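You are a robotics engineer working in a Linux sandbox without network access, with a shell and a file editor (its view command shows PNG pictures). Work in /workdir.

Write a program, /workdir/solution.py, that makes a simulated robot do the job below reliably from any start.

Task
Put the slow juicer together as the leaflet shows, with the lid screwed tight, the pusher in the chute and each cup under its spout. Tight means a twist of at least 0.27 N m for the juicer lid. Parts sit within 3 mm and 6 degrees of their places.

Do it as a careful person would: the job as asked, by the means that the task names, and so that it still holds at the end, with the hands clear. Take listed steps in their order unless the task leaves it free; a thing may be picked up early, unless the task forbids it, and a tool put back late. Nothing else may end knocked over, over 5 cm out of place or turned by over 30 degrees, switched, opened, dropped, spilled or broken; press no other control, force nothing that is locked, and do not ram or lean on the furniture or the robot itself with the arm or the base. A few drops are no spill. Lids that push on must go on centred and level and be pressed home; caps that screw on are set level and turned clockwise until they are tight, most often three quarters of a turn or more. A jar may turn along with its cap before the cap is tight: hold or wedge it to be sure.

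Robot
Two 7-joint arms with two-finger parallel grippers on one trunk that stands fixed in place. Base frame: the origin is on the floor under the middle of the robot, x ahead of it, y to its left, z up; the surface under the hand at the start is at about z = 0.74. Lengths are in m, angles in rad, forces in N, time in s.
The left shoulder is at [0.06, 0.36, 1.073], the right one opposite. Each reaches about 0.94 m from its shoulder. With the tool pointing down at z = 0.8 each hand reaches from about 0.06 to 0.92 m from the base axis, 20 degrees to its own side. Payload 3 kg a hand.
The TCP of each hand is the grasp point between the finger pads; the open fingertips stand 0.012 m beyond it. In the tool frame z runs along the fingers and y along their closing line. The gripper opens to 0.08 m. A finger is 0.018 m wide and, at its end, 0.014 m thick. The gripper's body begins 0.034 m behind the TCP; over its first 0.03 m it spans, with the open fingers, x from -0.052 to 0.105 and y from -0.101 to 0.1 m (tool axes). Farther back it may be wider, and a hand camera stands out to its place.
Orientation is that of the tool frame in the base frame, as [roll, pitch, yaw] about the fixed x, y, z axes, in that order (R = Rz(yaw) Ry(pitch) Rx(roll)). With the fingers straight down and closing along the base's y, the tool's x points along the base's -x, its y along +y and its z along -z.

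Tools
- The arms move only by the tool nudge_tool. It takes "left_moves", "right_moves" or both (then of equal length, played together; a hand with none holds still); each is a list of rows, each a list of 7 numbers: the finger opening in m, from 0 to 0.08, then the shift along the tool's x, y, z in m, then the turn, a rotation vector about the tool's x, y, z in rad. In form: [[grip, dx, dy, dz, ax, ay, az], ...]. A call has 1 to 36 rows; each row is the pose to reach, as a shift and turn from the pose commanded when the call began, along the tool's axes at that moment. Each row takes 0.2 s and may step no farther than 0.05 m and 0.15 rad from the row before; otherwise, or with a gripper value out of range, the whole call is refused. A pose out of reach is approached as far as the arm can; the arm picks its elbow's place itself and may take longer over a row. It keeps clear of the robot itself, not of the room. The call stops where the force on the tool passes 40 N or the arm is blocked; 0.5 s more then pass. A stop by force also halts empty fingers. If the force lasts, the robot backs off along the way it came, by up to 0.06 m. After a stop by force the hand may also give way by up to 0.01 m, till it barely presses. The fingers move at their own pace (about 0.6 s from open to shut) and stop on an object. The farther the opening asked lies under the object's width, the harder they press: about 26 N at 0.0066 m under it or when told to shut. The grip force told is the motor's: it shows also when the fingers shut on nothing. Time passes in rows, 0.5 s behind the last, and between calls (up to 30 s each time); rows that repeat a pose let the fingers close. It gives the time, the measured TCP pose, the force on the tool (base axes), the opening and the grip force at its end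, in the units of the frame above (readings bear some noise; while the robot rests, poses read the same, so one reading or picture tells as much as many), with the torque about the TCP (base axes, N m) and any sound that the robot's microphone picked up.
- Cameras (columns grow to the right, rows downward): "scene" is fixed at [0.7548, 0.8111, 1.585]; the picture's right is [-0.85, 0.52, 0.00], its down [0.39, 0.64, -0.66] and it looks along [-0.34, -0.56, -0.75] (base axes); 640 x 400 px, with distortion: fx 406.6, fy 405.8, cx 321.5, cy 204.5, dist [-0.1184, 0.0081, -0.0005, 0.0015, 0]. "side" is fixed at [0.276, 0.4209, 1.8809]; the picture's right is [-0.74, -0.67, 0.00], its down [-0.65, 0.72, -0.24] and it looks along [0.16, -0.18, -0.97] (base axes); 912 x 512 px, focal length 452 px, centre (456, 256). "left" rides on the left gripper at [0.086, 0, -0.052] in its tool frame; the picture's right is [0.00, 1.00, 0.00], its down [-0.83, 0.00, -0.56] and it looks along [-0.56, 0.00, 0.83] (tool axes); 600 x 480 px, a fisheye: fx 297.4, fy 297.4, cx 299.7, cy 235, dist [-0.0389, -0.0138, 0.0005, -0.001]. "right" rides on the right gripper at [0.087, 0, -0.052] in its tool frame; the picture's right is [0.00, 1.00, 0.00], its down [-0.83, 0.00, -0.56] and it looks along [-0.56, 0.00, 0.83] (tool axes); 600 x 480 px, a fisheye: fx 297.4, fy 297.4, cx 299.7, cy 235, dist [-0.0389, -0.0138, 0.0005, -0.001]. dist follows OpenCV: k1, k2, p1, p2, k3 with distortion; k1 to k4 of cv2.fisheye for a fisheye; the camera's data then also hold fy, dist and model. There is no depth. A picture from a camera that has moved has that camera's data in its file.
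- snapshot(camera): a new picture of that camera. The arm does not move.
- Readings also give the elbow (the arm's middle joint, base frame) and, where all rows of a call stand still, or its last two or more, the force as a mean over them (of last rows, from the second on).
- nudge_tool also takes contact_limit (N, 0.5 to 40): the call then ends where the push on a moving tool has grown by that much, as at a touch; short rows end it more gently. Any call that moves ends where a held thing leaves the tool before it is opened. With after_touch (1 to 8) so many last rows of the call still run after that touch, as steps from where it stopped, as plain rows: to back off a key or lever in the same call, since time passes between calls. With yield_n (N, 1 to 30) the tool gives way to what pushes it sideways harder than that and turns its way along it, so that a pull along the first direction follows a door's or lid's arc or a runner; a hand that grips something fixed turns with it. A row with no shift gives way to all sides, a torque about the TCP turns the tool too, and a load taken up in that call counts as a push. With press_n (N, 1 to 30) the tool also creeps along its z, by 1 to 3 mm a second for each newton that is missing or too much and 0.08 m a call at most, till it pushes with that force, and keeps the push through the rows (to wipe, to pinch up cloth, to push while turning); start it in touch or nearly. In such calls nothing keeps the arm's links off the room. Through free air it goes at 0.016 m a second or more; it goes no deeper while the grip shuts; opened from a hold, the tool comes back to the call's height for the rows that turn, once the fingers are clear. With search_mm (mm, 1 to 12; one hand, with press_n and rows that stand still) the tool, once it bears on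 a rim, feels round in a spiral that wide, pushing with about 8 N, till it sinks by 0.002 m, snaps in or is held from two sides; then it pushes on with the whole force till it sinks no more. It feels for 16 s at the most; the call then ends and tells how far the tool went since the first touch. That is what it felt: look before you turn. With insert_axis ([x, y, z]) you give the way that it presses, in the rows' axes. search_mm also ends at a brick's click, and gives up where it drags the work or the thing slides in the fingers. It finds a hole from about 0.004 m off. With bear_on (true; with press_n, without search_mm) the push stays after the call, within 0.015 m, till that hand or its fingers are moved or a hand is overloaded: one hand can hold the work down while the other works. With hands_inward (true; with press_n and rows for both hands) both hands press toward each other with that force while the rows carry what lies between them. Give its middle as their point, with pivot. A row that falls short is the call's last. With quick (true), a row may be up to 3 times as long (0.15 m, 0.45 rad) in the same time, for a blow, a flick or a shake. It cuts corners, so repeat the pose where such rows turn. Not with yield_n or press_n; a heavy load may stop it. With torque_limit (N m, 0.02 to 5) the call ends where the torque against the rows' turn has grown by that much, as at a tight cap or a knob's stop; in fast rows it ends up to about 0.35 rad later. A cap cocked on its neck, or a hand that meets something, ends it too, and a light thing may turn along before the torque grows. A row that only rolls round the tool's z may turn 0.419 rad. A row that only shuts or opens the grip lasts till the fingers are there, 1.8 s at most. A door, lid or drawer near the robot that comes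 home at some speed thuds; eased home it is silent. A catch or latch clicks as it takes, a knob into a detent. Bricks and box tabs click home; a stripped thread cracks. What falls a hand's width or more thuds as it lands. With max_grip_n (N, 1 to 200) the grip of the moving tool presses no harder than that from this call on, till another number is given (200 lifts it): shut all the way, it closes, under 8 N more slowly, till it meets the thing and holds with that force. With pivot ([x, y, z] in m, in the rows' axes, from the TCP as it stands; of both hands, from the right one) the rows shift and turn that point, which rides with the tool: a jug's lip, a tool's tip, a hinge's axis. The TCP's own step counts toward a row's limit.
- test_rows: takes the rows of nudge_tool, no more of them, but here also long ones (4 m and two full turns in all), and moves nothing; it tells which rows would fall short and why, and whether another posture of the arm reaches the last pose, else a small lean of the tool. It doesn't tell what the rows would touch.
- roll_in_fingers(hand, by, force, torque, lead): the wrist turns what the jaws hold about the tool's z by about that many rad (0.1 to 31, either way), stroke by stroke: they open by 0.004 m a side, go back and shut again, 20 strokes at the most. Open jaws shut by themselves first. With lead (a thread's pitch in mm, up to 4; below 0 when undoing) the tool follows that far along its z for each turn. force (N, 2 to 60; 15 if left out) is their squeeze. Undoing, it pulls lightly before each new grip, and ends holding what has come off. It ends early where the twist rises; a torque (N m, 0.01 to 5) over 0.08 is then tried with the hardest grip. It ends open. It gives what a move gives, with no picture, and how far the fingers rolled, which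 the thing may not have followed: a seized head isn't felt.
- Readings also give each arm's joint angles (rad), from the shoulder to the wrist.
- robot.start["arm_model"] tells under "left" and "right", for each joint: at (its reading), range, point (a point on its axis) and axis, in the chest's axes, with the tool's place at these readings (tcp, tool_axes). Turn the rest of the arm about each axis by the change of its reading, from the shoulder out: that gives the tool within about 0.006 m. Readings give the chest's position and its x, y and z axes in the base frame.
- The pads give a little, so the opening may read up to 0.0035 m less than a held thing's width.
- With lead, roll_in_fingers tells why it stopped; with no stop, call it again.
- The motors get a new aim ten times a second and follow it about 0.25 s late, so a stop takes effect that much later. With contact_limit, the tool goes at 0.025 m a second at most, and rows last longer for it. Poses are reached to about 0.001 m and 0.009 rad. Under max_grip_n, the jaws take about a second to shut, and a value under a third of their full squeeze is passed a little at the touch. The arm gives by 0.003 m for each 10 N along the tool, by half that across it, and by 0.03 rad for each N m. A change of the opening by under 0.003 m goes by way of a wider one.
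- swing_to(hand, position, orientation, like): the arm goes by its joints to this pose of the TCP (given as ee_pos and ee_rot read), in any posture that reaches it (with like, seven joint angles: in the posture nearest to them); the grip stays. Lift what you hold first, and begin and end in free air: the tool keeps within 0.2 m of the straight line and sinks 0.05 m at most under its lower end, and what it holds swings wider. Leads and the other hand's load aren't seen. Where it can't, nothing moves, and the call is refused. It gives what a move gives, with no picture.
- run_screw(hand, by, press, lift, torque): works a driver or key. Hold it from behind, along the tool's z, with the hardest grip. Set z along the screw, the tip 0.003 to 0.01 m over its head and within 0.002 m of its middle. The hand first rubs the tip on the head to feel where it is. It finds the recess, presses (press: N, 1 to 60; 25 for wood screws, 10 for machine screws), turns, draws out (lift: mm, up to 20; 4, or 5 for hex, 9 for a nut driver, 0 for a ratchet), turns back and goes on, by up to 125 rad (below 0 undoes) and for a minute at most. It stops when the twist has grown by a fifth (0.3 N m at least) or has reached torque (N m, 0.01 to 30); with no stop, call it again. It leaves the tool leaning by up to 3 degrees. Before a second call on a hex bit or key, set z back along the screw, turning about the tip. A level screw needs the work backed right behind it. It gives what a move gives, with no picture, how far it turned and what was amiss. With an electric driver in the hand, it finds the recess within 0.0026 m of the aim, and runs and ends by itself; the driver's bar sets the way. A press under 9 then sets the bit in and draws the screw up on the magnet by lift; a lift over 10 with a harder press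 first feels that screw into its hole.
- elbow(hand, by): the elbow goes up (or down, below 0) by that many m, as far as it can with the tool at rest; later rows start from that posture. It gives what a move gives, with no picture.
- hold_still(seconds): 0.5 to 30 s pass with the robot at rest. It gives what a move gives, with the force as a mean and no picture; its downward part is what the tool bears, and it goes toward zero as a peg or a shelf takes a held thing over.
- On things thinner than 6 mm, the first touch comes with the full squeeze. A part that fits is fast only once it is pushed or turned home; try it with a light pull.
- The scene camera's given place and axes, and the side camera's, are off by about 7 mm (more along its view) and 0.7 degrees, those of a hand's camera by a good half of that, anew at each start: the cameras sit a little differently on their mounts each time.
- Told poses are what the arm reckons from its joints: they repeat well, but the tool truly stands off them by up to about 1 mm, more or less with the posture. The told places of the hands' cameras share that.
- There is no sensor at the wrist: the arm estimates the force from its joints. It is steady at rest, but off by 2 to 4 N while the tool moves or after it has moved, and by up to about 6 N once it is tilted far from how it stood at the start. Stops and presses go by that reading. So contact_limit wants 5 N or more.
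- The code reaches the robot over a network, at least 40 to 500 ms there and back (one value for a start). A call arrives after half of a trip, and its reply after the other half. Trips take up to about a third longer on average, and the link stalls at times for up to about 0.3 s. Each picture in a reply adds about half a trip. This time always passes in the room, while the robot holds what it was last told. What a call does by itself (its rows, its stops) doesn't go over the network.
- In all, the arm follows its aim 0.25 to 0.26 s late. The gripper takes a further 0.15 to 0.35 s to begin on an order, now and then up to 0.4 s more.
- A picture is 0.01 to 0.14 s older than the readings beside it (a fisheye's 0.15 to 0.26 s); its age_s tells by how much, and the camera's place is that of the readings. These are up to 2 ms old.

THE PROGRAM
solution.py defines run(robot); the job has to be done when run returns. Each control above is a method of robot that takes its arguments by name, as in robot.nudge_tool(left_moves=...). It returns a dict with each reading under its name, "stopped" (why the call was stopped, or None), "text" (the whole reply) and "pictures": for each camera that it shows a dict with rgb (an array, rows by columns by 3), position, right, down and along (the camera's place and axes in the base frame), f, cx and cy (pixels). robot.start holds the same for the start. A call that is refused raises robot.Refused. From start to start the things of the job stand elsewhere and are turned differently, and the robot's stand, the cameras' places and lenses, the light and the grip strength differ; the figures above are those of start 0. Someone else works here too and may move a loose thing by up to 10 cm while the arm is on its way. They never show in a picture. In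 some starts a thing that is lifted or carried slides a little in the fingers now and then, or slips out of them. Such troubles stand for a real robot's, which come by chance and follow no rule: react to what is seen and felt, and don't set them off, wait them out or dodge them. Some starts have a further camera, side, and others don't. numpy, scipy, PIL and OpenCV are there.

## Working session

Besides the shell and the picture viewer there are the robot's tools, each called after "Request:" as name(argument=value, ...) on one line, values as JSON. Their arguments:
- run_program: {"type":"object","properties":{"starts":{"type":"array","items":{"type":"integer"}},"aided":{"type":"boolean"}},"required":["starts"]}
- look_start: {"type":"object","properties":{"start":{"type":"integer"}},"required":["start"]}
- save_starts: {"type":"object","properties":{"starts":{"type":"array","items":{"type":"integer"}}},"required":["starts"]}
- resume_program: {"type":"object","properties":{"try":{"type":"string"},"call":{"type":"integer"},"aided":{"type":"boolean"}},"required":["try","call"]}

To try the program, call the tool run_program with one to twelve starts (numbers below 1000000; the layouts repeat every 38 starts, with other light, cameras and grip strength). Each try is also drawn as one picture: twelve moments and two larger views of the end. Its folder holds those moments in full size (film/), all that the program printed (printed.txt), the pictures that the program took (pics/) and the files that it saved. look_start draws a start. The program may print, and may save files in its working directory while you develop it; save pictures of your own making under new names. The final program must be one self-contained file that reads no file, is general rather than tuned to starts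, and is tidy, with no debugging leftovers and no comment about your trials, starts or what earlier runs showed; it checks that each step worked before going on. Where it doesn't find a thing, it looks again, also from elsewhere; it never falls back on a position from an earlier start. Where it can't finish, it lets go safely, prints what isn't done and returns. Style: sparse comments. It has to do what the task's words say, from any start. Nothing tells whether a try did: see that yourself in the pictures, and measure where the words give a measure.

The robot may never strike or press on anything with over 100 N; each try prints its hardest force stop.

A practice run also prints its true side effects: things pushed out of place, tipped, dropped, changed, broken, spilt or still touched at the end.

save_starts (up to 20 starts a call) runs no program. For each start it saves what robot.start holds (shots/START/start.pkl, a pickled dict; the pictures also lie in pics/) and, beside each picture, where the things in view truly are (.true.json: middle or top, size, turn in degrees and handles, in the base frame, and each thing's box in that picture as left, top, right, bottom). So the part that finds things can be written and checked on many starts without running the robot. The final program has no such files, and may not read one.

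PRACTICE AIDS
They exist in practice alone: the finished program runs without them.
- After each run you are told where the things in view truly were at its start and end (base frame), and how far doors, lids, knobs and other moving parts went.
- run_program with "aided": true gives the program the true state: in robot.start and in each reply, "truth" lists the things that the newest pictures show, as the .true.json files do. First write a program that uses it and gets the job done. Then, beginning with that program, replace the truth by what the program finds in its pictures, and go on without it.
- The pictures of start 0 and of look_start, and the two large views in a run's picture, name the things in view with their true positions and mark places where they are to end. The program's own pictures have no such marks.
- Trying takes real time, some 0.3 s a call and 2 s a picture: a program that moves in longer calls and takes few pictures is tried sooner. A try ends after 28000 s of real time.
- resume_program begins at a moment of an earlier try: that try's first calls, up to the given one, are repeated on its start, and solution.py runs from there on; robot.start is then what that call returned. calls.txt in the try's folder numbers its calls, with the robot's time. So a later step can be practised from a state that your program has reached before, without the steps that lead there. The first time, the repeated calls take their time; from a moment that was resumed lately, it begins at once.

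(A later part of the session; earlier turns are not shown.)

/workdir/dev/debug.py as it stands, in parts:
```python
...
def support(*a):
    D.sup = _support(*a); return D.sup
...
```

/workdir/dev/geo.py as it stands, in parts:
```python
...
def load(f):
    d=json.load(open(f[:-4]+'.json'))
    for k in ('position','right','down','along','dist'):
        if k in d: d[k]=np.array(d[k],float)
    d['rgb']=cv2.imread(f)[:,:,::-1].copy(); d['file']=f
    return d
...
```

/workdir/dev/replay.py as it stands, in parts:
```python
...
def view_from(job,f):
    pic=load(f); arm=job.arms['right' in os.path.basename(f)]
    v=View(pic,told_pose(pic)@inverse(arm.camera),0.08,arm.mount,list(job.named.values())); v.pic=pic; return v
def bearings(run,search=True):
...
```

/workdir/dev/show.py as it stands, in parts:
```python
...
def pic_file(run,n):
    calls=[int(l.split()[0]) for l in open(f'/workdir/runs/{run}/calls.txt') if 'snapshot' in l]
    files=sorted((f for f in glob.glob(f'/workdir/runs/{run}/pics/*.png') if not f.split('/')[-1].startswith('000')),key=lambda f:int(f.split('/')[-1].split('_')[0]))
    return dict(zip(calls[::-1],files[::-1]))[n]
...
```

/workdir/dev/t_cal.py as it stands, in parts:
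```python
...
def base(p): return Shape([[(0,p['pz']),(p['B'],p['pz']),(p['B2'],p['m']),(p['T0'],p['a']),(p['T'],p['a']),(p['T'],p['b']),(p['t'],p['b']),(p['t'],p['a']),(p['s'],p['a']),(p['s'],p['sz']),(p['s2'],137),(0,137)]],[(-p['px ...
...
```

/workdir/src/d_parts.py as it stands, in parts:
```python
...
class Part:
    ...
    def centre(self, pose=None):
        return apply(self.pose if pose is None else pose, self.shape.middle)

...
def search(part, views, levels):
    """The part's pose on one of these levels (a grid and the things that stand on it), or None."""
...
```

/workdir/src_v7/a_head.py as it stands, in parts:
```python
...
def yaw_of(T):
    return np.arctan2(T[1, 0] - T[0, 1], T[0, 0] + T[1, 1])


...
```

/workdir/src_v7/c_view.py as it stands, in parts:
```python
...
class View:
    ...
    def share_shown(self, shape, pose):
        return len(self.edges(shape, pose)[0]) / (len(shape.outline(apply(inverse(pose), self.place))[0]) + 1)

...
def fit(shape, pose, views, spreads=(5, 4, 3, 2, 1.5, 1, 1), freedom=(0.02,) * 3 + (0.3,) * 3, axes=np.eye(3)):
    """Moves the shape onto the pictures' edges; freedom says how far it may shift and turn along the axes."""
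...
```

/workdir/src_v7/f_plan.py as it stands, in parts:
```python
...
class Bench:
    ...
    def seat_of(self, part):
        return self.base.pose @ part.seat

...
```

View /workdir/v/a.png

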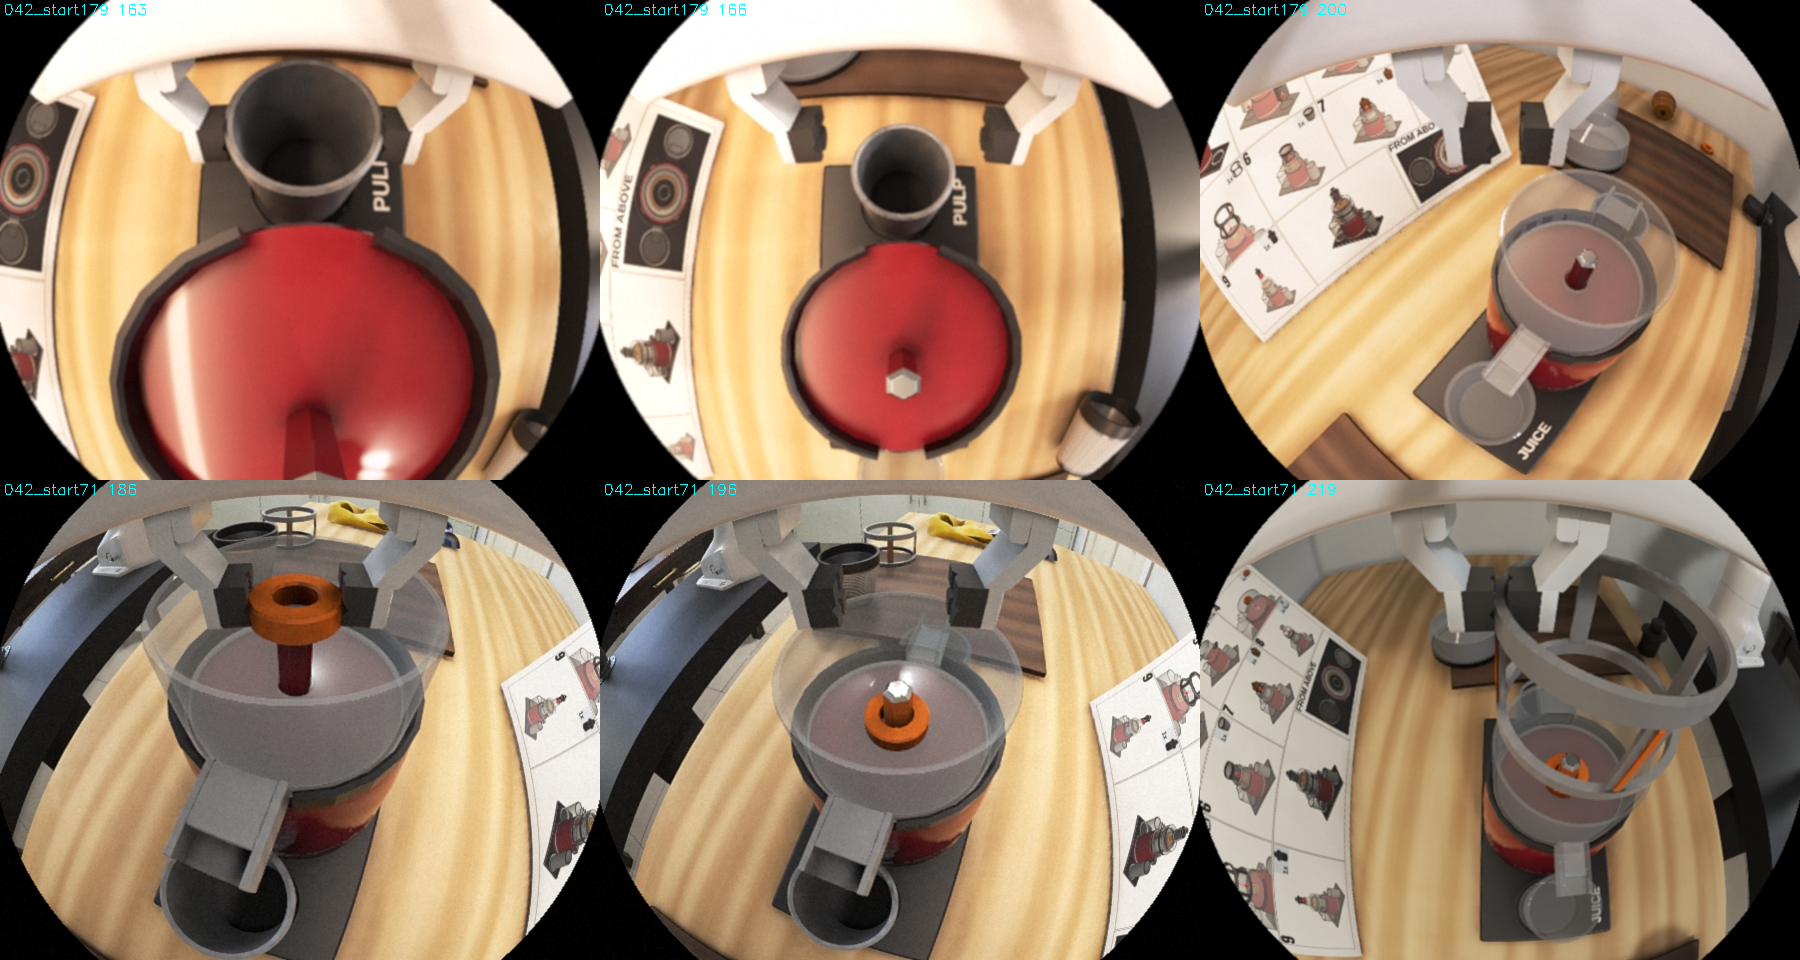

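```bash
cd /workdir/dev && cat > t_cupend.py <<'EOF'
from replay import *
from show import pic_file
run=sys.argv[1]
job,it=bearings(run,False); base=job.base; print('base',base.pose[:3,3]*1000,np.degrees(yaw_of(base.pose)))
for p in job.parts[:2]: p.pose=job.seat_of(p)
job.parts[2].pose=job.seat_of(job.parts[2])
calls=[int(l.split()[0]) for l in open(f'/workdir/runs/{run}/calls.txt') if 'snapshot' in l]
for n in calls:
    if n<int(sys.argv[2]): continue
    f=pic_file(run,n); pic=load(f); cup=job.parts[1]
    if np.linalg.norm(np.array(pic['position'])-cup.centre())>0.3: continue
    v=view_from(job,f)
    if v.share_shown(cup.shape,cup.pose)<0.7: continue
    fr=(0.004,0.004,1e-5,1e-4,1e-4,1e-3)
    B=fit(base.shape,base.pose,[v],(3,2,1.5,1,1,1),fr); C=fit(cup.shape,cup.pose,[v],(4,3,2,1.5,1,1),fr)
    if support(cup.shape,C,[v])>0.5: print(n,'eye',np.round((v.place-cup.centre())*1000),'cup-base',np.round((C-B)[:2,3]*1000,1),'cup',np.round(C[:2,3]*1000,1),'sup %.2f %.2f'%(support(cup.shape,C,[v]),support(base.shape,B,[v])))
EOF
python3 t_cupend.py 042_start179 164; python3 - <<'EOF'
import glob,re,numpy as np
from collections import Counter
C={'juice':Counter(),'pulp':Counter()}
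for f in sorted(glob.glob('/workdir/runs/*/log.txt')):
    run=f.split('/')[-2]
    if int(run[:3])<29: continue
    part=None; plan=''
    for l in open(f):
        if '=====' in l: part=l.split()[3]
        if ' plan ' in l: plan=l.strip().split("'")[-2]
        m=re.search(r'sits True p\[\s*(\S+)\s+(\S+).*err\[(.*?)\].*off seat \[(.*?)\]',l)
        if m and part in C:
            e=np.array(m[3].split(),float); p=np.array([m[1],m[2]],float)-e[:2]; y=abs(p[1]-np.round((p[1]-(93 if part=='juice' else -93))/50)*50); x=p[0]-15-np.round((p[0]-15)/50)*50
            C[part][round(y)]+=1
            if abs(y-92.7)>1.5 or abs(x)>1.5: print(run,part,'x %.1f y %.1f'%(x,y),'seen off',m[4],plan)
print({k:sorted(v.items()) for k,v in C.items()})
EOF
```

```text
base [465.49   50.762 740.   ] 0.01970263129207235
166 eye [  3.  50. 191.] cup-base [ -1.4 -95.7] cup [464.6 -44.6] sup 0.63 0.59
271 eye [ -2.   1. 193.] cup-base [ -1.4 -95.8] cup [464.2 -44.7] sup 0.56 0.56
278 eye [ -2.   1. 203.] cup-base [ -1.3 -95.5] cup [463.9 -45. ] sup 0.60 0.57
525 eye [ -28. -132.  197.] cup-base [ -1.1 -96.1] cup [464.3 -43.9] sup 0.70 0.79
029_start114 pulp x 0.7 y 95.7 seen off  0.4 -1.8  1.6 p[564.   6.  78.] lean0 y108
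029_start121 pulp x -1.4 y 90.7 seen off -0.6  0.2  1.  p[ 466. -193.   78.] lean0 y108
029_start97 pulp x 0.0 y 94.5 seen off -0.9 -1.   0.4 p[ 516. -143.   81.] lean31 y-90
033_start125 pulp x 0.4 y 90.7 seen off 0.5 0.8 1.2 p[566. -92.  78.] lean0 y90
033_start126 juice x 0.4 y 94.5 seen off -0.1  0.4  0.5 p[565. 142.  80.] lean21 y90
033_start92 juice x -0.3 y 90.7 seen off  0.2 -0.   0.8 p[464.  92.  78.] lean0 y-90
{'juice': [(91, 3), (92, 15), (93, 5), (94, 5)], 'pulp': [(91, 2), (92, 19), (93, 3), (94, 3), (96, 1)]}
```

```bash
cd /workdir; md5sum solution.py final_v3.py; ls; wc -l src/*.py; ls dev
```

```text
88b9fea3dc8c5d78da1a09ad2adfd481  solution.py
88b9fea3dc8c5d78da1a09ad2adfd481  final_v3.py
dev
final_v1.py
final_v2.py
final_v3.py
pics
runs
shots
solution.py
src
src_v1
src_v2
src_v3
src_v4
src_v5
src_v6
src_v7
start0
v
   95 src/a_head.py
   80 src/b_shape.py
  186 src/c_view.py
  330 src/d_parts.py
  223 src/e_arm.py
  293 src/f_plan.py
  455 src/g_job.py
 1662 total
ba.py
build.py
cal1.py
calls.py
cases.pkl
col.py
debug.py
e1.py
e2.py
e3.py
e4.py
e5.py
e5h.py
e6.py
e7.py
eyes003.pkl
fit0.py
geo.py
h1.py
ident.pkl
joint.pkl
joint.py
lay.py
lg.sh
lib0.py
mont.py
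old_solution.py
pics.py
replay.py
s1.py
scan.py
shape1.pkl
shape1.py
shapes.py
show.py
t_97.py
t_98.py
t_bulge.py
t_cal.py
t_case.py
t_cases.py
t_cup.py
t_cupend.py
t_elbow.py
t_fall.py
t_fallen.py
t_find.py
t_first.py
t_flip.py
t_gap.py
t_gap2.py
t_ident.py
t_ident2.py
t_ident3.py
t_lean.py
t_look.py
t_lost.py
t_plan.py
t_press.py
t_probe.py
t_screw.py
t_screw2.py
t_seal.py
t_sieve.py
t_spot.py
t_tones.py
t_way.py
t_why.py
t_wind.py
tones.pkl
util.py
```

```bash
cd /workdir; cat src/a_head.py src/b_shape.py src/c_view.py
```

```text
"""Assembles the slow juicer: cups, bowl, seal, cage, sieve, auger, lid, pusher.

The hand cameras find each part by fitting its outline; the same fit measures how a part lies in the fingers.
"""
from collections import Counter, namedtuple
from contextlib import suppress
from itertools import product

import cv2
import numpy as np
from scipy.ndimage import gaussian_filter, grey_closing, maximum_filter1d
from scipy.sparse.csgraph import dijkstra
from scipy.spatial.transform import Rotation

MM = 0.001
TABLE = 0.74
BOARD = 0.011
UP = np.array([0.0, 0.0, 1.0])
DOWN = np.diag([-1.0, 1.0, -1.0])


# ---------------------------------------------------------------- geometry

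def turn(vector):
    return cv2.Rodrigues(np.array(vector, float))[0]


def turn_of(R):
    return Rotation.from_matrix(R).as_rotvec()


def unit(v):
    return v / (np.linalg.norm(v, axis=-1, keepdims=True) + 1e-12)


def wrap(angle, period=2 * np.pi):
    return (angle + period / 2) % period - period / 2


def frame(p=(0, 0, 0), R=np.eye(3)):
    T = np.eye(4)
    T[:3, :3], T[:3, 3] = R, p
    return T


def inverse(T):
    return frame(-T[:3, :3].T @ T[:3, 3], T[:3, :3].T)


def apply(T, points):
    return points @ T[:3, :3].T + T[:3, 3]


def spin(angle):
    return frame(R=turn([0, 0, angle]))


def shifted(T, shift):
    return frame(T[:3, 3] + shift, T[:3, :3])


def raised(T, height):
    return shifted(T, UP * height)


def along(T, distance):
    return shifted(T, T[:3, 2] * distance)


def tilt_of(T):
    return np.arccos(np.clip(T[2, 2], -1, 1))


def yaw_of(T):
    return np.arctan2(T[1, 0] - T[0, 1], T[0, 0] + T[1, 1])


def skyward(T):
    """The direction round the frame's own z in which its side faces up."""
    return np.arctan2(T[2, 1], T[2, 0])


def pointing(yaw, pitch=0.0):
    return turn([0, 0, yaw]) @ turn([0, -pitch, 0]) @ DOWN


def between(A, B, t):
    R = A[:3, :3] @ turn(t * turn_of(A[:3, :3].T @ B[:3, :3]))
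    return frame(A[:3, 3] + t * (B[:3, 3] - A[:3, 3]), R)


def box_corners(box):
    return np.array(np.meshgrid(*np.reshape(box, (3, 2)))).reshape(3, -1).T


# ---------------------------------------------------------------- shapes

class Shape:
    """Turned profiles [(r, z), ...] and boxes (x0, x1, y0, y1, z0, z1), in mm, standing on z = 0."""

    def __init__(self, profiles=(), boxes=(), rings=(), clear=False, pitch=3.0):
        self.profiles = [np.array(p, float) * MM for p in profiles]
        self.boxes = [np.reshape(b, (3, 2)) * MM for b in boxes]
        self.clear, self.pitch = clear, pitch * MM
        self.radius = max([p[:, 0].max() for p in self.profiles], default=0.0)
        self.height = max([p[:, 1].max() for p in self.profiles] + [b[2, 1] for b in self.boxes])
        self.middle = UP * self.height / 2
        self.walls, creases = [], []
        filled = np.zeros((640, 320), np.uint8)
        for p in self.profiles:
            cv2.fillPoly(filled, [np.int32(np.round(p * 2000 + [0, 160]))], 1)
            step = np.roll(p, -1, 0) - p
            normals = unit(np.c_[step[:, 1], -step[:, 0]])
            for k in np.flatnonzero(p[:, 0] > 0):
                self.walls.append((p[k], step[k], normals[k]))
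                creases.append(self._circle(*p[k], normals[k - 1], normals[k]))
        for y, r, z in rings:
            creases.append(self._circle(r * MM, z * MM, [0, 1], [0, -1]) + np.r_[0, y * MM, np.zeros(10)])
        creases += [line for box in self.boxes for line in self._box_lines(box)]
        self.creases = np.vstack(creases)
        self.reach = np.linalg.norm(self.creases[:, :3] - self.middle, axis=1).max()
        outside, inside = (cv2.distanceTransform(m, cv2.DIST_L2, 5) for m in (1 - filled, filled))
        self.field = np.minimum(outside - inside, 400) / 2000

    def _circle(self, r, z, first, second):
        a = np.linspace(0, 2 * np.pi, int(2 * np.pi * r / self.pitch) + 6, endpoint=False)[:, None]
        out = np.hstack([np.cos(a), np.sin(a), 0 * a])
        return np.hstack([out * r + UP * z, np.cross(UP, out)] + [out * n[0] + UP * n[1] for n in (first, second)])

    def _box_lines(self, box):
        for k in range(3):
            i, j = (k + 1) % 3, (k + 2) % 3
            for a, b in ((0, 0), (0, 1), (1, 0), (1, 1)):
                line = np.zeros((max(1, int(np.ptp(box[k]) / self.pitch)), 12))
                line[:, k] = box[k, 0] + np.ptp(box[k]) * (np.arange(len(line)) + 0.5) / len(line)
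                line[:, [i, j, 3 + k, 6 + i, 9 + j]] = box[i, a], box[j, b], 1, 2 * a - 1, 2 * b - 1
                yield line

    def distance(self, points):
        r, z = np.hypot(points[..., 0], points[..., 1]), points[..., 2]
        d = self.field[np.clip(z * 2000 + 160.5, 0, 639).astype(int), np.minimum(r * 2000 + 0.5, 319).astype(int)]
        for box in self.boxes:
            over = np.maximum(box[:, 0] - points, points - box[:, 1])
            d = np.minimum(d, np.linalg.norm(np.maximum(over, 0), axis=-1) + np.minimum(over.max(-1), 0))
        return d

    def outline(self, eye):
        """Points, tangents and weights of the edges that show from this place."""
        points, tangents, first, second = np.split(self.creases, 4, 1)
        facing = [((eye - points) * n).sum(1) > 0 for n in (first, second)]
        weights = np.where(facing[0] != facing[1], 1.0, 0.35 * (facing[0] | self.clear))
        for start, step, (nr, nz) in self.walls:
            count = int(np.linalg.norm(step) / self.pitch)
            cos = (nr * start[0] + nz * (start[1] - eye[2])) / (nr * np.hypot(*eye[:2]) + 1e-12)
            for side in (-1, 1) if count and abs(cos) < 0.97 else ():
                a = np.arctan2(eye[1], eye[0]) + side * np.arccos(cos)
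                plane = np.array([[np.cos(a), np.sin(a), 0], UP])
                line = (start + step * (np.arange(count)[:, None] + 0.5) / count) @ plane
                points, weights = np.vstack([points, line]), np.r_[weights, np.ones(count)]
                tangents = np.vstack([tangents, np.tile(unit(step @ plane), (count, 1))])
        points, tangents, weights = (v[weights > 0] for v in (points, tangents, weights))
        shows = ~self.hides(points, eye)
        return points[shows], tangents[shows], weights[shows]

    def hides(self, points, eye):
        hidden, left = np.zeros(len(points), bool), np.arange(0 if self.clear else len(points))
        way, gone = unit(points - eye), np.linalg.norm(points - eye, axis=1) - 0.002
        for _ in range(30):
            if len(left):
                d = self.distance(eye + way[left] * gone[left, None])
                hidden[left], gone[left] = d < -0.0007, gone[left] - np.maximum(d, 0.0012)
                left = left[~hidden[left] & (gone[left] > 0)]
        return hidden


# ---------------------------------------------------------------- pictures

def finger_boxes(opening):
    for side in (-1, 1):
        for x, y0, y1, z0, z1 in ((9, 0, 14, -5, 12), (10, 7, 20, -14, -5), (10.5, 9, 26, -34, -14)):
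            y = sorted(side * (opening / 2 + v * MM) for v in (y0, y1))
            yield np.array([-x * MM, x * MM, *y, z0 * MM, z1 * MM])


def told_pose(picture):
    axes = np.array([picture[k] for k in ('right', 'down', 'along')]).T
    return frame(picture['position'], turn(turn_of(axes)))


class View:
    """A hand camera's picture. The mount is the camera's true pose in its told frame; screens may hide other parts.

    A tone is log brightness, red over green and green over blue, each relative to the table's wood.
    """

    def __init__(self, picture, tool, opening, mount, screens=()):
        self.told, self.screens = told_pose(picture), screens
        self.f, self.centre = picture['f'], np.array([picture['cx'], picture['cy']])
        self.lens, self.tool, self.opening = picture['dist'], tool, opening
        rgb = cv2.GaussianBlur(np.float32(picture['rgb']), (0, 0), 0.7)
        level = cv2.GaussianBlur(rgb, (0, 0), 3) + 30
        mix = np.float32([[1 / 3, 1 / 3, 1 / 3], [1, 0, -1], [0.5, -1, 0.5]]).T
        self.slopes = [cv2.Scharr(rgb, -1, *d) / (32 * level) @ mix for d in ((1, 0), (0, 1))]
        self.lit = np.zeros(rgb.shape[:2], np.uint8)
        cv2.circle(self.lit, np.int32(self.centre), int(self.f * 0.98), 1, -1)
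        self.noise = 0.012 + 1.2 * np.median(np.linalg.norm(self.slopes[0], axis=2)[self.lit > 0])
        gx, gy = self.slopes
        grain = ((gx + 1j * gy) ** 2).sum(-1) / ((gx ** 2 + gy ** 2).sum(-1) + 2 * self.noise ** 2)
        self.grain = gaussian_filter(grain * self.lit, 1.5)
        tone = np.log(rgb + 12) @ np.float32([[1 / 3, 1 / 3, 1 / 3], [1, -1, 0], [0, 1, -1]]).T
        warm = tone[(self.lit > 0) & (tone[..., 1] + tone[..., 2] > 0.25)]
        self.tone = tone - np.median(warm[warm[:, 0] >= np.median(warm[:, 0])], 0) if len(warm) else tone
        self.mount(mount)

    def mount(self, mount):
        self.pose = self.told @ mount
        self.place, self.inward = self.pose[:3, 3], inverse(self.pose)
        hand = np.zeros_like(self.lit)
        for box in finger_boxes(self.opening):
            cv2.fillConvexPoly(hand, cv2.convexHull(np.int32(self.project(apply(self.tool, box_corners(box))))), 1)
        body = np.linspace([0.024, -0.104, -0.034], [0.024, 0.104, -0.034], 20)
        edge = self.project(apply(self.tool, body))
        cv2.fillPoly(hand, [np.int32(np.vstack([edge, edge[[-1, 0]] + [0, 999]]))], 1)
        free = self.lit & (1 - hand)
        self.free = cv2.erode(free, np.ones((5, 5), np.uint8), borderValue=0, borderType=cv2.BORDER_CONSTANT)

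    def cover(self, shape, pose):
        hull = cv2.convexHull(np.int32(self.project(apply(pose, shape.creases[:, :3]))))
        cv2.fillConvexPoly(self.free, hull, 0)
        cv2.polylines(self.free, [hull], True, 0, 5)

    def project(self, points):
        q = apply(self.inward, points)
        r = np.hypot(q[..., 0], q[..., 1]) + 1e-9
        a = np.arctan2(r, q[..., 2])
        k, s = self.lens, np.minimum(a * a, 1.7)
        bent = a * (1 + s * (k[0] + s * (k[1] + s * (k[2] + s * k[3]))))
        return self.centre + q[..., :2] * (self.f * bent / r)[..., None]

    def pick(self, image, uv):
        u, v = (np.clip(uv[..., k] + 0.5, 0, image.shape[1 - k] - 1).astype(int) for k in (0, 1))
        return image[v, u]

    def sees(self, points):
        return self.pick(self.free, self.project(points)) > 0

    def sample(self, image, points):
        uv = np.float32(self.project(points))
        return cv2.remap(image, uv[..., 0], uv[..., 1], cv2.INTER_LINEAR), self.pick(self.free, uv)

    def shows(self, points, shape):
        """Which of these points of a shape are in the picture and not behind another part."""
        shows, rays = self.sees(points), unit(points - self.place)
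        for screen in self.screens:
            if screen.pose is not None and shape not in (screen.shape, screen.round, screen.detail, screen.lugs):
                near = shows & (np.linalg.norm(np.cross(rays, screen.centre() - self.place), axis=1) < screen.shape.reach)
                if near.any():
                    inward = inverse(screen.pose)
                    shows[near] = ~screen.shape.hides(apply(inward, points[near]), apply(inward, self.place))
        return shows

    def edges(self, shape, pose):
        points, tangents, weights = shape.outline(apply(inverse(pose), self.place))
        keep = self.shows(apply(pose, points), shape)
        return points[keep], tangents[keep], weights[keep]

    def share_shown(self, shape, pose):
        return len(self.edges(shape, pose)[0]) / (len(shape.outline(apply(inverse(pose), self.place))[0]) + 1)

    def match(self, points, tangents, spread):
        """For each edge point: the way across it (pixels per metre), the offset of the picture's edge, its support."""
        ray = points - self.place
        across, scale = unit(np.cross(ray, tangents)), self.f / np.linalg.norm(ray, axis=1, keepdims=True)
        uv, beside, ahead = self.project(np.stack([points, points + across / scale, points + tangents * 1e-4]))
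        t = unit(ahead - uv)
        n = np.c_[-t[:, 1], t[:, 0]]
        n *= ((beside - uv) * n).sum(1, keepdims=True)
        step = max(0.5, spread / 5)
        s = np.arange(-13, 14) * step
        line = np.float32(uv[:, None] + s[:, None] * n[:, None])
        gx, gy = (cv2.remap(g, line[..., 0], line[..., 1], cv2.INTER_LINEAR) for g in self.slopes)
        tx, ty = np.float32(t.T[:, :, None, None])
        strong, stray = np.linalg.norm(gy * tx - gx * ty, axis=2), np.linalg.norm(gx * tx + gy * ty, axis=2)
        a, b, c = strong[:, :-2], strong[:, 1:-1], strong[:, 2:]
        offset = s[1:-1] + step * 0.5 * (a - c) / np.minimum(a - 2 * b + c, -1e-9)
        power = (np.maximum(b - 1.5 * stray[:, 1:-1], 0) * ((b >= a) & (b > c))) ** 2
        offset = np.where(power > 0, offset, 0)
        weight = power / (power + self.noise ** 2) * np.exp(-0.5 * (offset / spread) ** 2)
        return across * scale, (weight * offset).sum(1) / (weight.sum(1) + 1e-9), weight.max(1)


def nudged(T, step):
    return frame(T[:3, 3] + step[:3], turn(step[3:]) @ T[:3, :3])


def normal_equations(view, edges, pose, spread, pivots):
    points, tangents, weights = edges
    points = apply(pose, points)
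    across, offset, support = view.match(points, tangents @ pose[:3, :3].T, spread)
    J = np.hstack([np.hstack([across, np.cross(points - pivot, across)]) for pivot in pivots])
    weighted = J * (weights * support / (support + 0.15) / (4 + spread ** 2))[:, None]
    return weighted.T @ J, weighted.T @ offset


def fit(shape, pose, views, spreads=(5, 4, 3, 2, 1.5, 1, 1), freedom=(0.02,) * 3 + (0.3,) * 3, axes=np.eye(3)):
    """Moves the shape onto the pictures' edges; freedom says how far it may shift and turn along the axes."""
    basis = np.kron(np.eye(2), axes)
    stiffness = basis @ np.diag(np.array(freedom) ** -2.0) @ basis.T
    centred, gone = pose @ frame(shape.middle), np.zeros(6)
    for k, spread in enumerate(spreads):
        if k % 3 == 0:
            edges = [view.edges(shape, pose) for view in views]
        H, b = stiffness.copy(), -stiffness @ gone
        for view, e in zip(views, edges):
            if len(e[0]):
                dH, db = normal_equations(view, e, pose, spread, [centred[:3, 3]])
                H, b = H + dH, b + db
        step = 1.3 * np.linalg.solve(H, b)
        centred, gone = nudged(centred, step), gone + step
        pose = centred @ frame(-shape.middle)
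    return pose


def support(shape, pose, views):
    """The share of the shape's edges that the pictures confirm."""
    found, total = 0.0, 8.0
    for view in views:
        points, tangents, weights = view.edges(shape, pose)
        if len(points):
            found += weights @ view.match(apply(pose, points), tangents @ pose[:3, :3].T, 1.0)[2]
            total += weights.sum()
    return found / total


def follow(shape, expected, others, view, margin, freedom, axes=np.eye(3)):
    """Support and pose of the fit near the expected pose, or of one farther off that is better by the margin."""
    poses = [fit(shape, expected, [view], (3, 2, 1.5, 1, 1), freedom, axes)]
    poses += [fit(shape, pose, [view], (10, 8, 6, 4, 3, 2, 1.5, 1, 1), freedom, axes) for pose in [expected] + others]
    scores = np.array([support(shape, pose, [view]) for pose in poses])
    best = scores.argmax() if scores.max() > scores[0] + margin else 0
    return scores[best], poses[best]


def calibrate(shape, pose, views, spreads=(8, 8, 7, 6, 5, 4, 4, 3, 3, 2, 2, 1.5, 1.5, 1, 1, 1, 0.8, 0.8)):
    """Finds the camera's mount and the pose of a standing shape together."""
    stiffness = np.diag(np.array([0.02, 0.02, 0.0004, 0.001, 0.001, 0.1] + [0.005] * 3 + [0.008] * 3) ** -2.0)
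    mount, gone = np.eye(4), np.zeros(12)
    for spread in spreads:
        H, b = stiffness.copy(), -stiffness @ gone
        for view in views:
            view.mount(mount)
            dH, db = normal_equations(view, view.edges(shape, pose), pose, spread, [pose[:3, 3], view.place])
            basis = np.kron(np.diag([1, 1, 0, 0]), np.eye(3)) - np.kron(np.diag([0, 0, 1, 1]), view.told[:3, :3])
            H, b = H + basis.T @ dH @ basis, b + basis.T @ db
        step = 1.3 * np.linalg.solve(H, b)
        pose, mount, gone = nudged(pose, step[:6]), nudged(mount, step[6:]), gone + step
    for view in views:
        view.mount(mount)
    return pose, mount
```

```bash
cd /workdir; cat src/d_parts.py
```

```text
# ---------------------------------------------------------------- parts

class Part:
    """Lengths in mm. The paint (tone, spread) shows at the spot (r, z), the flank's after a fall.

    Rims (r, z) guide the search. The seat is (mate, y and z in the base's frame, z at which the part meets the others).
    A grip is (radius of the pinched wall or 0, TCP height, width, opening). A fallen part, tilted as when lying, also
    has holds and handles (x, z, roll of the closing line, width). Set down at one of its slants, a part falls upright.
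    """

    def __init__(self, name, profiles, paint, spot, seat=('', 0, 0, 0), grip=(), rims=(), lugs=(), order=0, holds=(),
                 handles=(), slants=(), inner_rings=(), flank=None, lying=1.56, drop=0, sink=0, turns=False, **drawing):
        self.name, self.paint, self.flank, self.order, self.turns = name, paint, flank or paint, order, turns
        self.handles, self.slants, self.lying = handles, slants, lying
        self.round, self.shape = Shape(profiles, **drawing), Shape(profiles, lugs, **drawing)
        self.detail = Shape(profiles, rings=inner_rings, **drawing) if inner_rings else self.shape
        self.lugs = Shape(boxes=lugs, clear=True) if lugs else None
        around = np.arange(8) * np.pi / 4
        self.spots = np.c_[spot[0] * np.cos(around), spot[0] * np.sin(around), np.full(8, spot[1])] * MM
        self.rims, self.grip, self.holds = (np.array(lengths) * MM for lengths in (rims, grip, holds))
        self.mate, self.rise, self.drop, self.sink = seat[0], (seat[3] - seat[2]) * MM, drop * MM, sink * MM
        self.seat = frame([0, seat[1] * MM, seat[2] * MM], turn([0, 0, -np.pi / 2]))
        self.is_cup = seat[1] != 0
        self.lead = np.array([0, 0.035 * np.sign(seat[1]), 0.018]) if self.is_cup else UP * (self.rise + 0.03)
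        self.pose, self.fell, self.misses = None, False, 0

    def centre(self, pose=None):
        return apply(self.pose if pose is None else pose, self.shape.middle)

    def leniency(self):
        """Grows as one search after another misses the part."""
        return min(3, max(0, self.misses - 1))

    def grips(self, lean, yaws, lies):
        """Extra cost, tool pose in the part's frame, opening and width of each grip at this lean from its axis."""
        even_depth = UP * (0.012 * (max(np.cos(lean), 0) - 1) + 0.009 * abs(np.sin(lean)))
        for R in (pointing(yaw, lean) for yaw in yaws):
            offers = [(0, even_depth, self.grip)] if abs(lean) < (1.1 if self.grip[0] else 2.0) else []
            offers += [(2, -0.005 * R[:, 2], hold) for hold in self.holds if lies and (abs(lean) > 2 or not hold[0])]
            for cost, shift, (wall, height, width, opening) in offers:
                for side in (-1, 1) if wall else (0,):
                    yield cost, frame(UP * height + shift + R[:, 1] * wall * side, R), opening, width
        for x, z, roll, width in self.handles if lies else ():
            for yaw in (0, np.pi):
                grip, opening = frame([x * MM, 0, z * MM], turn([roll, 0, 0]) @ pointing(yaw, lean)), (width + 20) * MM
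                if self.round.distance(apply(grip, finger_points(opening))).min() > 0.003:
                    yield 2, grip, opening, width * MM


CLEAR = [(-0.3, -0.13, -0.2), (0.4, 0.12, 0.14)]
GREY = [(-0.5, -0.15, -0.25), (0.7, 0.12, 0.14)]
DARK = [(-1.5, -0.13, -0.22), (0.5, 0.14, 0.16)]
STEEL = [(0.0, -0.18, -0.29), (0.45, 0.1, 0.12)]
BLACK = [(-1.3, -0.14, -0.25), (0.4, 0.1, 0.12)]
SLATE = [(-0.9, -0.15, -0.26), (0.3, 0.1, 0.12)]
ORANGE = [(-0.35, 0.38, 0.47), (0.4, 0.14, 0.18)]
AMBER = [(-0.63, 0.27, 0.32), (0.35, 0.13, 0.2)]
RED = [(-0.52, 0.48, -0.27), (0.6, 0.2, 0.13)]
SURE = 0.42
Level = namedtuple('Level', 'grid taken')
Offer = namedtuple('Offer', 'score pose views level')
BOARD_SHAPE = Shape(boxes=[(-150, 150, -130, 130, 0, 11)], pitch=8)
FLOOR_SHAPE = Shape(boxes=[(-600, -252, -900, 900, -10, 200)], pitch=200)
LEAFLET_SHAPE = Shape(boxes=[(0, 330, -215, 215, -120, 3)], pitch=50)


def make_base():
    body = [(0, 6), (60, 6), (54.9, 105.4), (54.9, 113.6), (50.9, 113.6), (50.9, 105.4), (6.4, 105.4), (6.4, 134.4),
            (4.3, 137), (0, 137)]
    base = Part('base', [body], RED, (30, 90))
    base.round = base.shape = Shape([body], [(-63.5, 63.5, -127.6, 127.6, 0, 6)], [(93, 28.8, 7), (-93, 28.8, 7)])
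    return base


def make_parts():
    """The loose parts, in the leaflet's order."""
    cup = [(0, 0), (27, 0), (27.9, 78)]
    cup_holds = [(0, 40, 55, 76), (0, 13, 55, 76)]
    posts = [(42, 44.5, -4.7, 4.7, 8, 52), (-44.5, -42, -4.7, 4.7, 8, 52)]
    hoops = [[(41.7, z0), (45.8, z0), (45.8, z1), (41.7, z1)] for z0, z1 in ((0, 8), (52, 62))]
    return [
        Part('juice cup', [cup + [(0, 78)]], CLEAR, (10, 60), ('base', 93, 8, 10), (0, 70, 55, 80),
             rims=[(27, 0), (27, 78)], holds=cup_holds, inner_rings=[(0, 24.7, 78), (0, 24, 4)], clear=True),
        Part('pulp cup', [cup + [(24.7, 78), (24, 4), (0, 4)]], DARK, (8, 70), ('base', -93, 8, 10), (0, 70, 55, 80),
             rims=[(26.5, 78)], holds=cup_holds, flank=STEEL),
        Part('bowl', [[(0, 0), (49.7, 0), (49.7, 52), (0, 52)]], CLEAR, (28, 15), ('base', 0, 105.4, 137),
             (48.5, 48, 3, 30), rims=[(49, 1), (49, 52)], order=1, slants=(0.45, 0.85), rings=[(0, 7.6, 3.4)], clear=True,
             lugs=[(49, 83.8, -14.1, 14.1, 1, 15.8), (-83.8, -49, -9.9, 9.9, 0, 14.7)],
             handles=[(69, 8, 0, 28), (-69, 8, 0, 20), (69, 8, np.pi / 2, 15), (-69, 8, np.pi / 2, 15)]),
        Part('seal', [[(8.5, 0), (15, 0), (16, 1), (16, 9), (15, 10), (8.5, 10), (7.5, 9), (7.5, 1)]], ORANGE, (11.5, 9),
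             ('base', 0, 109.4, 137), (0, 14, 31, 50), slants=(0.45, 0.85), drop=5, pitch=1.5),
        Part('cage', hoops, GREY, (44, 61), ('bowl', 0, 109.4, 158), (43.8, 64, 4, 30), rims=[(44, 6), (44, 61)],
             lugs=posts + [p[2:4] + p[:2] + p[4:] for p in posts], order=4, holds=[(43.8, 3, 4, 30)], slants=(0.45,)),
        Part('sieve', [[(0, 0), (28.8, 0), (40.2, 61.7), (40.3, 76), (36.8, 76), (25, 3), (0, 3)]], BLACK, (38.5, 70),
             ('seal', 0, 109.4, 172), (38.6, 77, 3.5, 30), rims=[(38.5, 76)], holds=[(0, 10, 62, 80)],
             flank=STEEL, lying=1.42),
        Part('auger', [[(0, 0), (21.1, 0), (27.8, 56.4), (23.9, 62.6), (8.8, 63.6), (8.8, 84), (0, 84)]], AMBER, (10, 35),
             ('base', 0, 119.4, 186), (0, 79, 17.5, 44), holds=[(0, 42, 53, 72), (0, 13, 46, 68)],
             lying=1.45, turns=True, pitch=2),
        Part('lid', [[(0, 0), (54.8, 0), (51.1, 43), (22.6, 61), (22.6, 106), (0, 106)]], CLEAR, (35, 35),
             ('bowl', 0, 151.4, 172), (0, 94, 45, 80), rims=[(54, 2), (51, 43), (22, 106)], rings=[(0, 19.2, 57.4)],
             holds=[(0, 82, 45, 72), (52.8, 5, 4, 30)], slants=(0.45,), lying=2.0, sink=4.4, turns=True, clear=True),
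        Part('pusher', [[(0, 0), (17.3, 0), (18.2, 42.2), (23.8, 42.2), (23.8, 45.8), (11.1, 47.3), (11.3, 68), (0, 68)]],
             BLACK, (8, 30), ('lid', 0, 211.2, 254), (0, 63, 23, 50), holds=[(0, 26, 36, 54), (0, 10, 35, 54)],
             flank=SLATE, lying=1.43, pitch=2),
    ]


def likeness(tones, paint):
    return np.exp(-0.5 * (((tones - paint[0]) / paint[1]) ** 2).sum(-1))


def table_grid(centre, half, step=0.0025):
    x, y = (np.arange(c - h, c + h, step) for c, h in zip(centre, half))
    return np.stack(np.meshgrid(x, y, [TABLE], indexing='ij'), -1)[:, :, 0]


def mean_over(views, grid, measure):
    """Averages a map over the views that see each place; near views count more."""
    total, count = 0.0, 0.2
    for view in views:
        tones, seen = view.sample(view.tone, grid)
        weight = seen * np.minimum(0.16 / ((grid - view.place) ** 2).sum(-1), 1.5) ** 1.5
        total, count = total + weight * measure(tones), count + weight
    return total / count


def rim_map(views, grid, radius):
    """How well a level circle of this radius, centred on each place of the grid, lies on edges."""
    def directions(tones):
        gx, gy = (cv2.Sobel(tones * np.float32([1, 2, 2]), -1, *d) / 8 for d in ((1, 0), (0, 1)))
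        return ((gx + 1j * gy) ** 2).sum(-1) / ((gx ** 2 + gy ** 2).sum(-1) + 0.03 ** 2)

    field, step = mean_over(views, grid, directions), grid[0, 1, 1] - grid[0, 0, 1]
    span = np.arange(-int(radius / step) - 3, int(radius / step) + 4) * step
    place = span + 1j * span[:, None]
    kernel = np.exp(-0.5 * ((abs(place) - radius) / 0.0025) ** 2 + 2j * np.angle(place))
    kernel /= abs(kernel).sum()
    return sum(cv2.filter2D(f(field), -1, f(kernel), borderType=cv2.BORDER_CONSTANT) for f in (np.real, np.imag))


def covered(places, things, height):
    """Which places of the table these things take up at that height."""
    taken = np.zeros(places.shape[:-1], bool)
    for shape, pose in ((thing.shape, thing.pose) for thing in things):
        taken |= shape.distance(apply(inverse(pose), places * [1, 1, 0] + UP * (TABLE + height))) < 0.012
        taken |= np.linalg.norm((places - apply(pose, shape.middle))[..., :2], axis=-1) < shape.radius
    return taken


def likely_places(part, views, grid, taken, fallen=False):
    free = ~covered(grid, taken, 0.03 if fallen else 0.01)
    if len(part.rims) and not fallen:
        heat = np.max([sum(rim_map(views, grid + UP * (z + lift), r) for r, z in part.rims) for lift in (0, BOARD)], 0)
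    else:
        height = min(part.shape.radius, part.shape.height) if fallen else part.spots[0, 2]
        paint = part.flank if fallen else part.paint
        heat = mean_over(views, grid + UP * (height + 0.003), lambda tones: likeness(tones, paint)) * free
        size = part.shape.radius / 0.005
        heat = cv2.GaussianBlur(heat, (0, 0), size) - 0.7 * cv2.GaussianBlur(heat, (0, 0), 2.5 * size)
    heat, places = heat * free, []
    while len(places) < 5 + 2 * fallen + part.leniency() and heat.max() > max([0.02] + [0.3 * h for h, _ in places]):
        place = grid[np.unravel_index(heat.argmax(), heat.shape)]
        places.append((heat.max(), place))
        heat[np.linalg.norm(grid - place, axis=-1) < 0.04 + 0.01 * fallen] = 0
    return [place for _, place in places]


def nearest_views(views, point, count=4):
    return sorted((v for v in views if v.sees(point)), key=lambda v: np.linalg.norm(v.place - point))[:count]


def merit(part, pose, views):
    """How well edges and colour confirm the pose."""
    points = apply(pose, part.spots)
    tones = np.vstack([v.pick(v.tone, v.project(points[v.shows(points, part.shape)])) for v in views] + [[9.0] * 3])
    paint = np.maximum(likeness(tones, part.paint), likeness(tones, part.flank) * (tilt_of(pose) > 0.5)).mean()
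    shown = max([view.share_shown(part.round, pose) for view in views], default=0.0)
    trust = min(1.0, 0.4 + 2 * paint + 0.15 * part.leniency()) * min(1.0, shown / 0.45) * (1 + 0.05 * part.leniency())
    return support(part.round, pose, views) * trust


def attitudes(part, place, tilt, count):
    for a in np.arange(count) * 2 * np.pi / count:
        pose = frame(place, turn([tilt * np.cos(a), tilt * np.sin(a), 0])) @ frame(-part.shape.middle)
        yield raised(pose, place[2] + 0.002 - apply(pose, part.round.creases[:, :3])[:, 2].min())


def slid(part, poses, views):
    """The best few of these poses, each shifted to where its edges run along those of the pictures."""
    shifts, found = np.array(list(product(*[np.arange(-12, 13) * 0.003] * 2, (0, BOARD - 0.004)))), []
    for pose in poses:
        scores = np.zeros(len(shifts))
        for view in views:
            points, tangents, weights = view.edges(part.shape, pose)
            some = slice(None, None, 1 + len(points) // 70)
            points, ahead = apply(pose, points[some]), apply(pose, points[some] + 1e-4 * tangents[some])
            heading = np.angle((view.project(ahead) - view.project(points)) @ [1, 1j])
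            grain = view.pick(view.grain, view.project(points + shifts[:, None]))
            scores -= (grain * np.exp(-2j * heading)).real @ weights[some] / (weights[some].sum() + 3)
        found.append((scores.max(), shifted(pose, shifts[scores.argmax()])))
    return [pose for _, pose in sorted(found, key=lambda offer: -offer[0])[:5]]


def best_fit(part, starts, views):
    poses = [fit(part.round, pose, views, (7, 6, 5, 4, 3, 2)) for pose in starts]
    pose = fit(part.round, max(poses, key=lambda pose: merit(part, pose, views)), views, (3, 2, 1.5, 1, 1))
    return merit(part, pose, views), pose


def shaken(part, score, pose, views):
    """Tries poses round a doubtful fit for a better one."""
    for step in np.random.default_rng(0).normal(size=(24, 6)) * np.repeat([0.004, 0.2], 3):
        start = nudged(pose @ frame(part.shape.middle), step) @ frame(-part.shape.middle)
        trial = fit(part.round, start, views, (6, 5, 4, 3, 2, 1))
        score, pose = max((score, pose), (merit(part, trial, views), trial), key=lambda offer: offer[0])
    return score, pose


def settled(part, pose, views):
    """Refines a pose; a part that leans less than a board's edge would make it lean is stood flat."""
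    pose = fit(part.shape, pose, views, (3, 2, 1.5, 1, 1))
    foot = TABLE + BOARD * (pose[2, 3] > TABLE + BOARD / 2)
    if tilt_of(pose) > 0.3 * BOARD / part.shape.radius or abs(pose[2, 3] - foot) > 0.004:
        return pose
    pose = frame([*part.centre(pose)[:2], foot], turn([0, 0, yaw_of(pose)]))
    return fit(part.shape, pose, views, (2, 1.5, 1, 1), (0.01, 0.01, 0.0003, 1e-4, 1e-4, 0.1))


def with_yaw(part, pose, views):
    turned = [pose @ spin(a) for a in np.arange(0, 2 * np.pi / part.order, 0.04)] if part.order else [pose]
    return max(turned, key=lambda pose: support(part.lugs, pose, views)) if part.order else pose


def which_way_up(part, pose, views):
    """The pose, or the same end over end where the finer edges confirm that better."""
    flipped = pose @ frame(2 * part.shape.middle, turn([np.pi, 0, 0]))
    poses = [settled(part, with_yaw(part, either, views), views) for either in (pose, flipped)]
    bias = 1.0 if part.name == 'seal' else 0.01
    return max(poses, key=lambda pose: support(part.detail, pose, views) + bias * pose[2, 2])


def gloom(opaque, pose, views):
    """How dark a standing cup is inside, against the table and against its own outside."""
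    inside, outside = [-0.5], [0.0]
    for view in views:
        eye = apply(inverse(pose), view.place)
        around = np.arctan2(eye[1], eye[0]) + np.linspace(-0.7, 0.7, 7)
        for shades, r, heights in ((inside, -24.4, (50, 58, 66)), (outside, 27.5, (30, 45, 60))):
            points = np.array([[r * np.cos(a), r * np.sin(a), z] for a in around for z in heights]) * MM
            points = apply(pose, points[~opaque.hides(points, eye)])
            shades.extend(view.pick(view.tone, view.project(points[view.sees(points)]))[:, 0])
    return np.median(outside) - 2 * np.median(inside)


def guesses(part, views, grid, taken):
    """Sets of poses to start from: standing, leaning on a board's edge, fallen."""
    for place in likely_places(part, views, grid, taken):
        yield [*attitudes(part, place, 0.0, 1)]
        yield [*attitudes(part, place, np.arcsin(min(0.55, 0.009 / part.shape.radius)), 6)]
    for place in likely_places(part, views, grid, taken, fallen=True):
        for tilt, count in ((0.0, 1), (part.lying, 24), (np.pi, 1)) + ((0.7, 16),) * part.fell:
            yield slid(part, attitudes(part, place, tilt, count), nearest_views(views, place + UP * 0.03))


def plausible(part, pose, level):
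    foot = apply(pose, part.shape.creases[:, :3])[:, 2].min() - level.grid[0, 0, 2]
    return -0.012 < foot < 0.035 and not covered(part.centre(pose), level.taken, 0.03)


def offers(part, views, levels):
    """Fits of the part, the likely ones first; after a fall the best of them are then shaken."""
    made = []
    for level in levels:
        for starts in guesses(part, views, *level):
            near = nearest_views(views, part.centre(starts[0]))
            score, pose = best_fit(part, starts, near)
            unlikely = part.is_cup and not part.fell and tilt_of(pose) > 2.4
            made.append(Offer(score * (0.7 if unlikely else 1.0), pose, near, level))
            yield made[-1]
    for offer in sorted(made, key=lambda offer: -offer.score)[:10] if part.fell else ():
        yield Offer(*shaken(part, offer.score, offer.pose, offer.views), offer.views, offer.level)


def search(part, views, levels):
    """The part's pose on one of these levels (a grid and the things that stand on it), or None."""
    best = Offer(SURE, None, [], None)
    for offer in offers(part, views, levels):
        if offer.score > best.score and plausible(part, offer.pose, offer.level):
            best = offer
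        if best.score > 0.6:
            break
    return None if best.pose is None else settled(part, with_yaw(part, best.pose, best.views), best.views)


def find_sheet(views, centre, inside, outside, shade):
    """Places a large flat thing near the centre: the shade is high at the inside points and low at the outside ones."""
    points, shades = np.vstack([inside, outside]), [np.float32(shade(view.tone)) for view in views]
    best = frame(centre)
    for reach, steps, twist in ((0.12, 13, 0.4), (0.02, 9, 0.06)):
        shifts = np.linspace(-reach, reach, steps)
        poses = [nudged(best, np.array([x, y, 0, 0, 0, a])) for x in shifts for y in shifts for a in shifts * twist / reach]
        spots = np.array([apply(pose, points) for pose in poses])
        values, seen = np.array([view.sample(image, spots) for view, image in zip(views, shades)]).swapaxes(0, 1)
        means = (values * seen).sum(0) / (seen.sum(0) + 0.1)
        scores = means[:, :len(inside)].mean(1) - means[:, len(inside):].mean(1)
        best = poses[scores.argmax()]
    return best if scores.max() > 0.25 else None


def border(x, y):
    t = np.linspace(-1, 1, 9)[:, None]
    return np.vstack([t * [x, 0, 0] + [0, s * y, 0] for s in (-1, 1)] + [t * [0, y, 0] + [s * x, 0, 0] for s in (-1, 1)])


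def find_board(views, centre):
    inside, outside = (np.vstack([border(0.15 + d, 0.13 + d) for d in ds]) for ds in ((-0.006, -0.02), (0.006, 0.02)))
    pose = find_sheet(views, centre, inside + UP * BOARD, outside, lambda tone: np.clip(-2 * tone[..., 0], 0, 1))
    return None if pose is None else fit(BOARD_SHAPE, pose, views, freedom=(0.01, 0.01, 1e-4, 1e-4, 1e-4, 0.05))


def find_leaflet(views, centre):
    slope = frame(R=turn([0, -0.94, 0]))
    inside, outside = (apply(slope, np.vstack([border(0.1 + d, 0.21 + d)[:27] for d in ds]) + [0.1, 0, 0])
                       for ds in ((-0.006, -0.02), (0.008, 0.02)))
    outside[:, 2] = np.maximum(outside[:, 2], 0)
    pose = find_sheet(views, centre, inside, outside, lambda tone: np.clip(-3 * (tone[..., 1] + tone[..., 2]), 0, 1))
    return None if pose is None else pose @ slope
```

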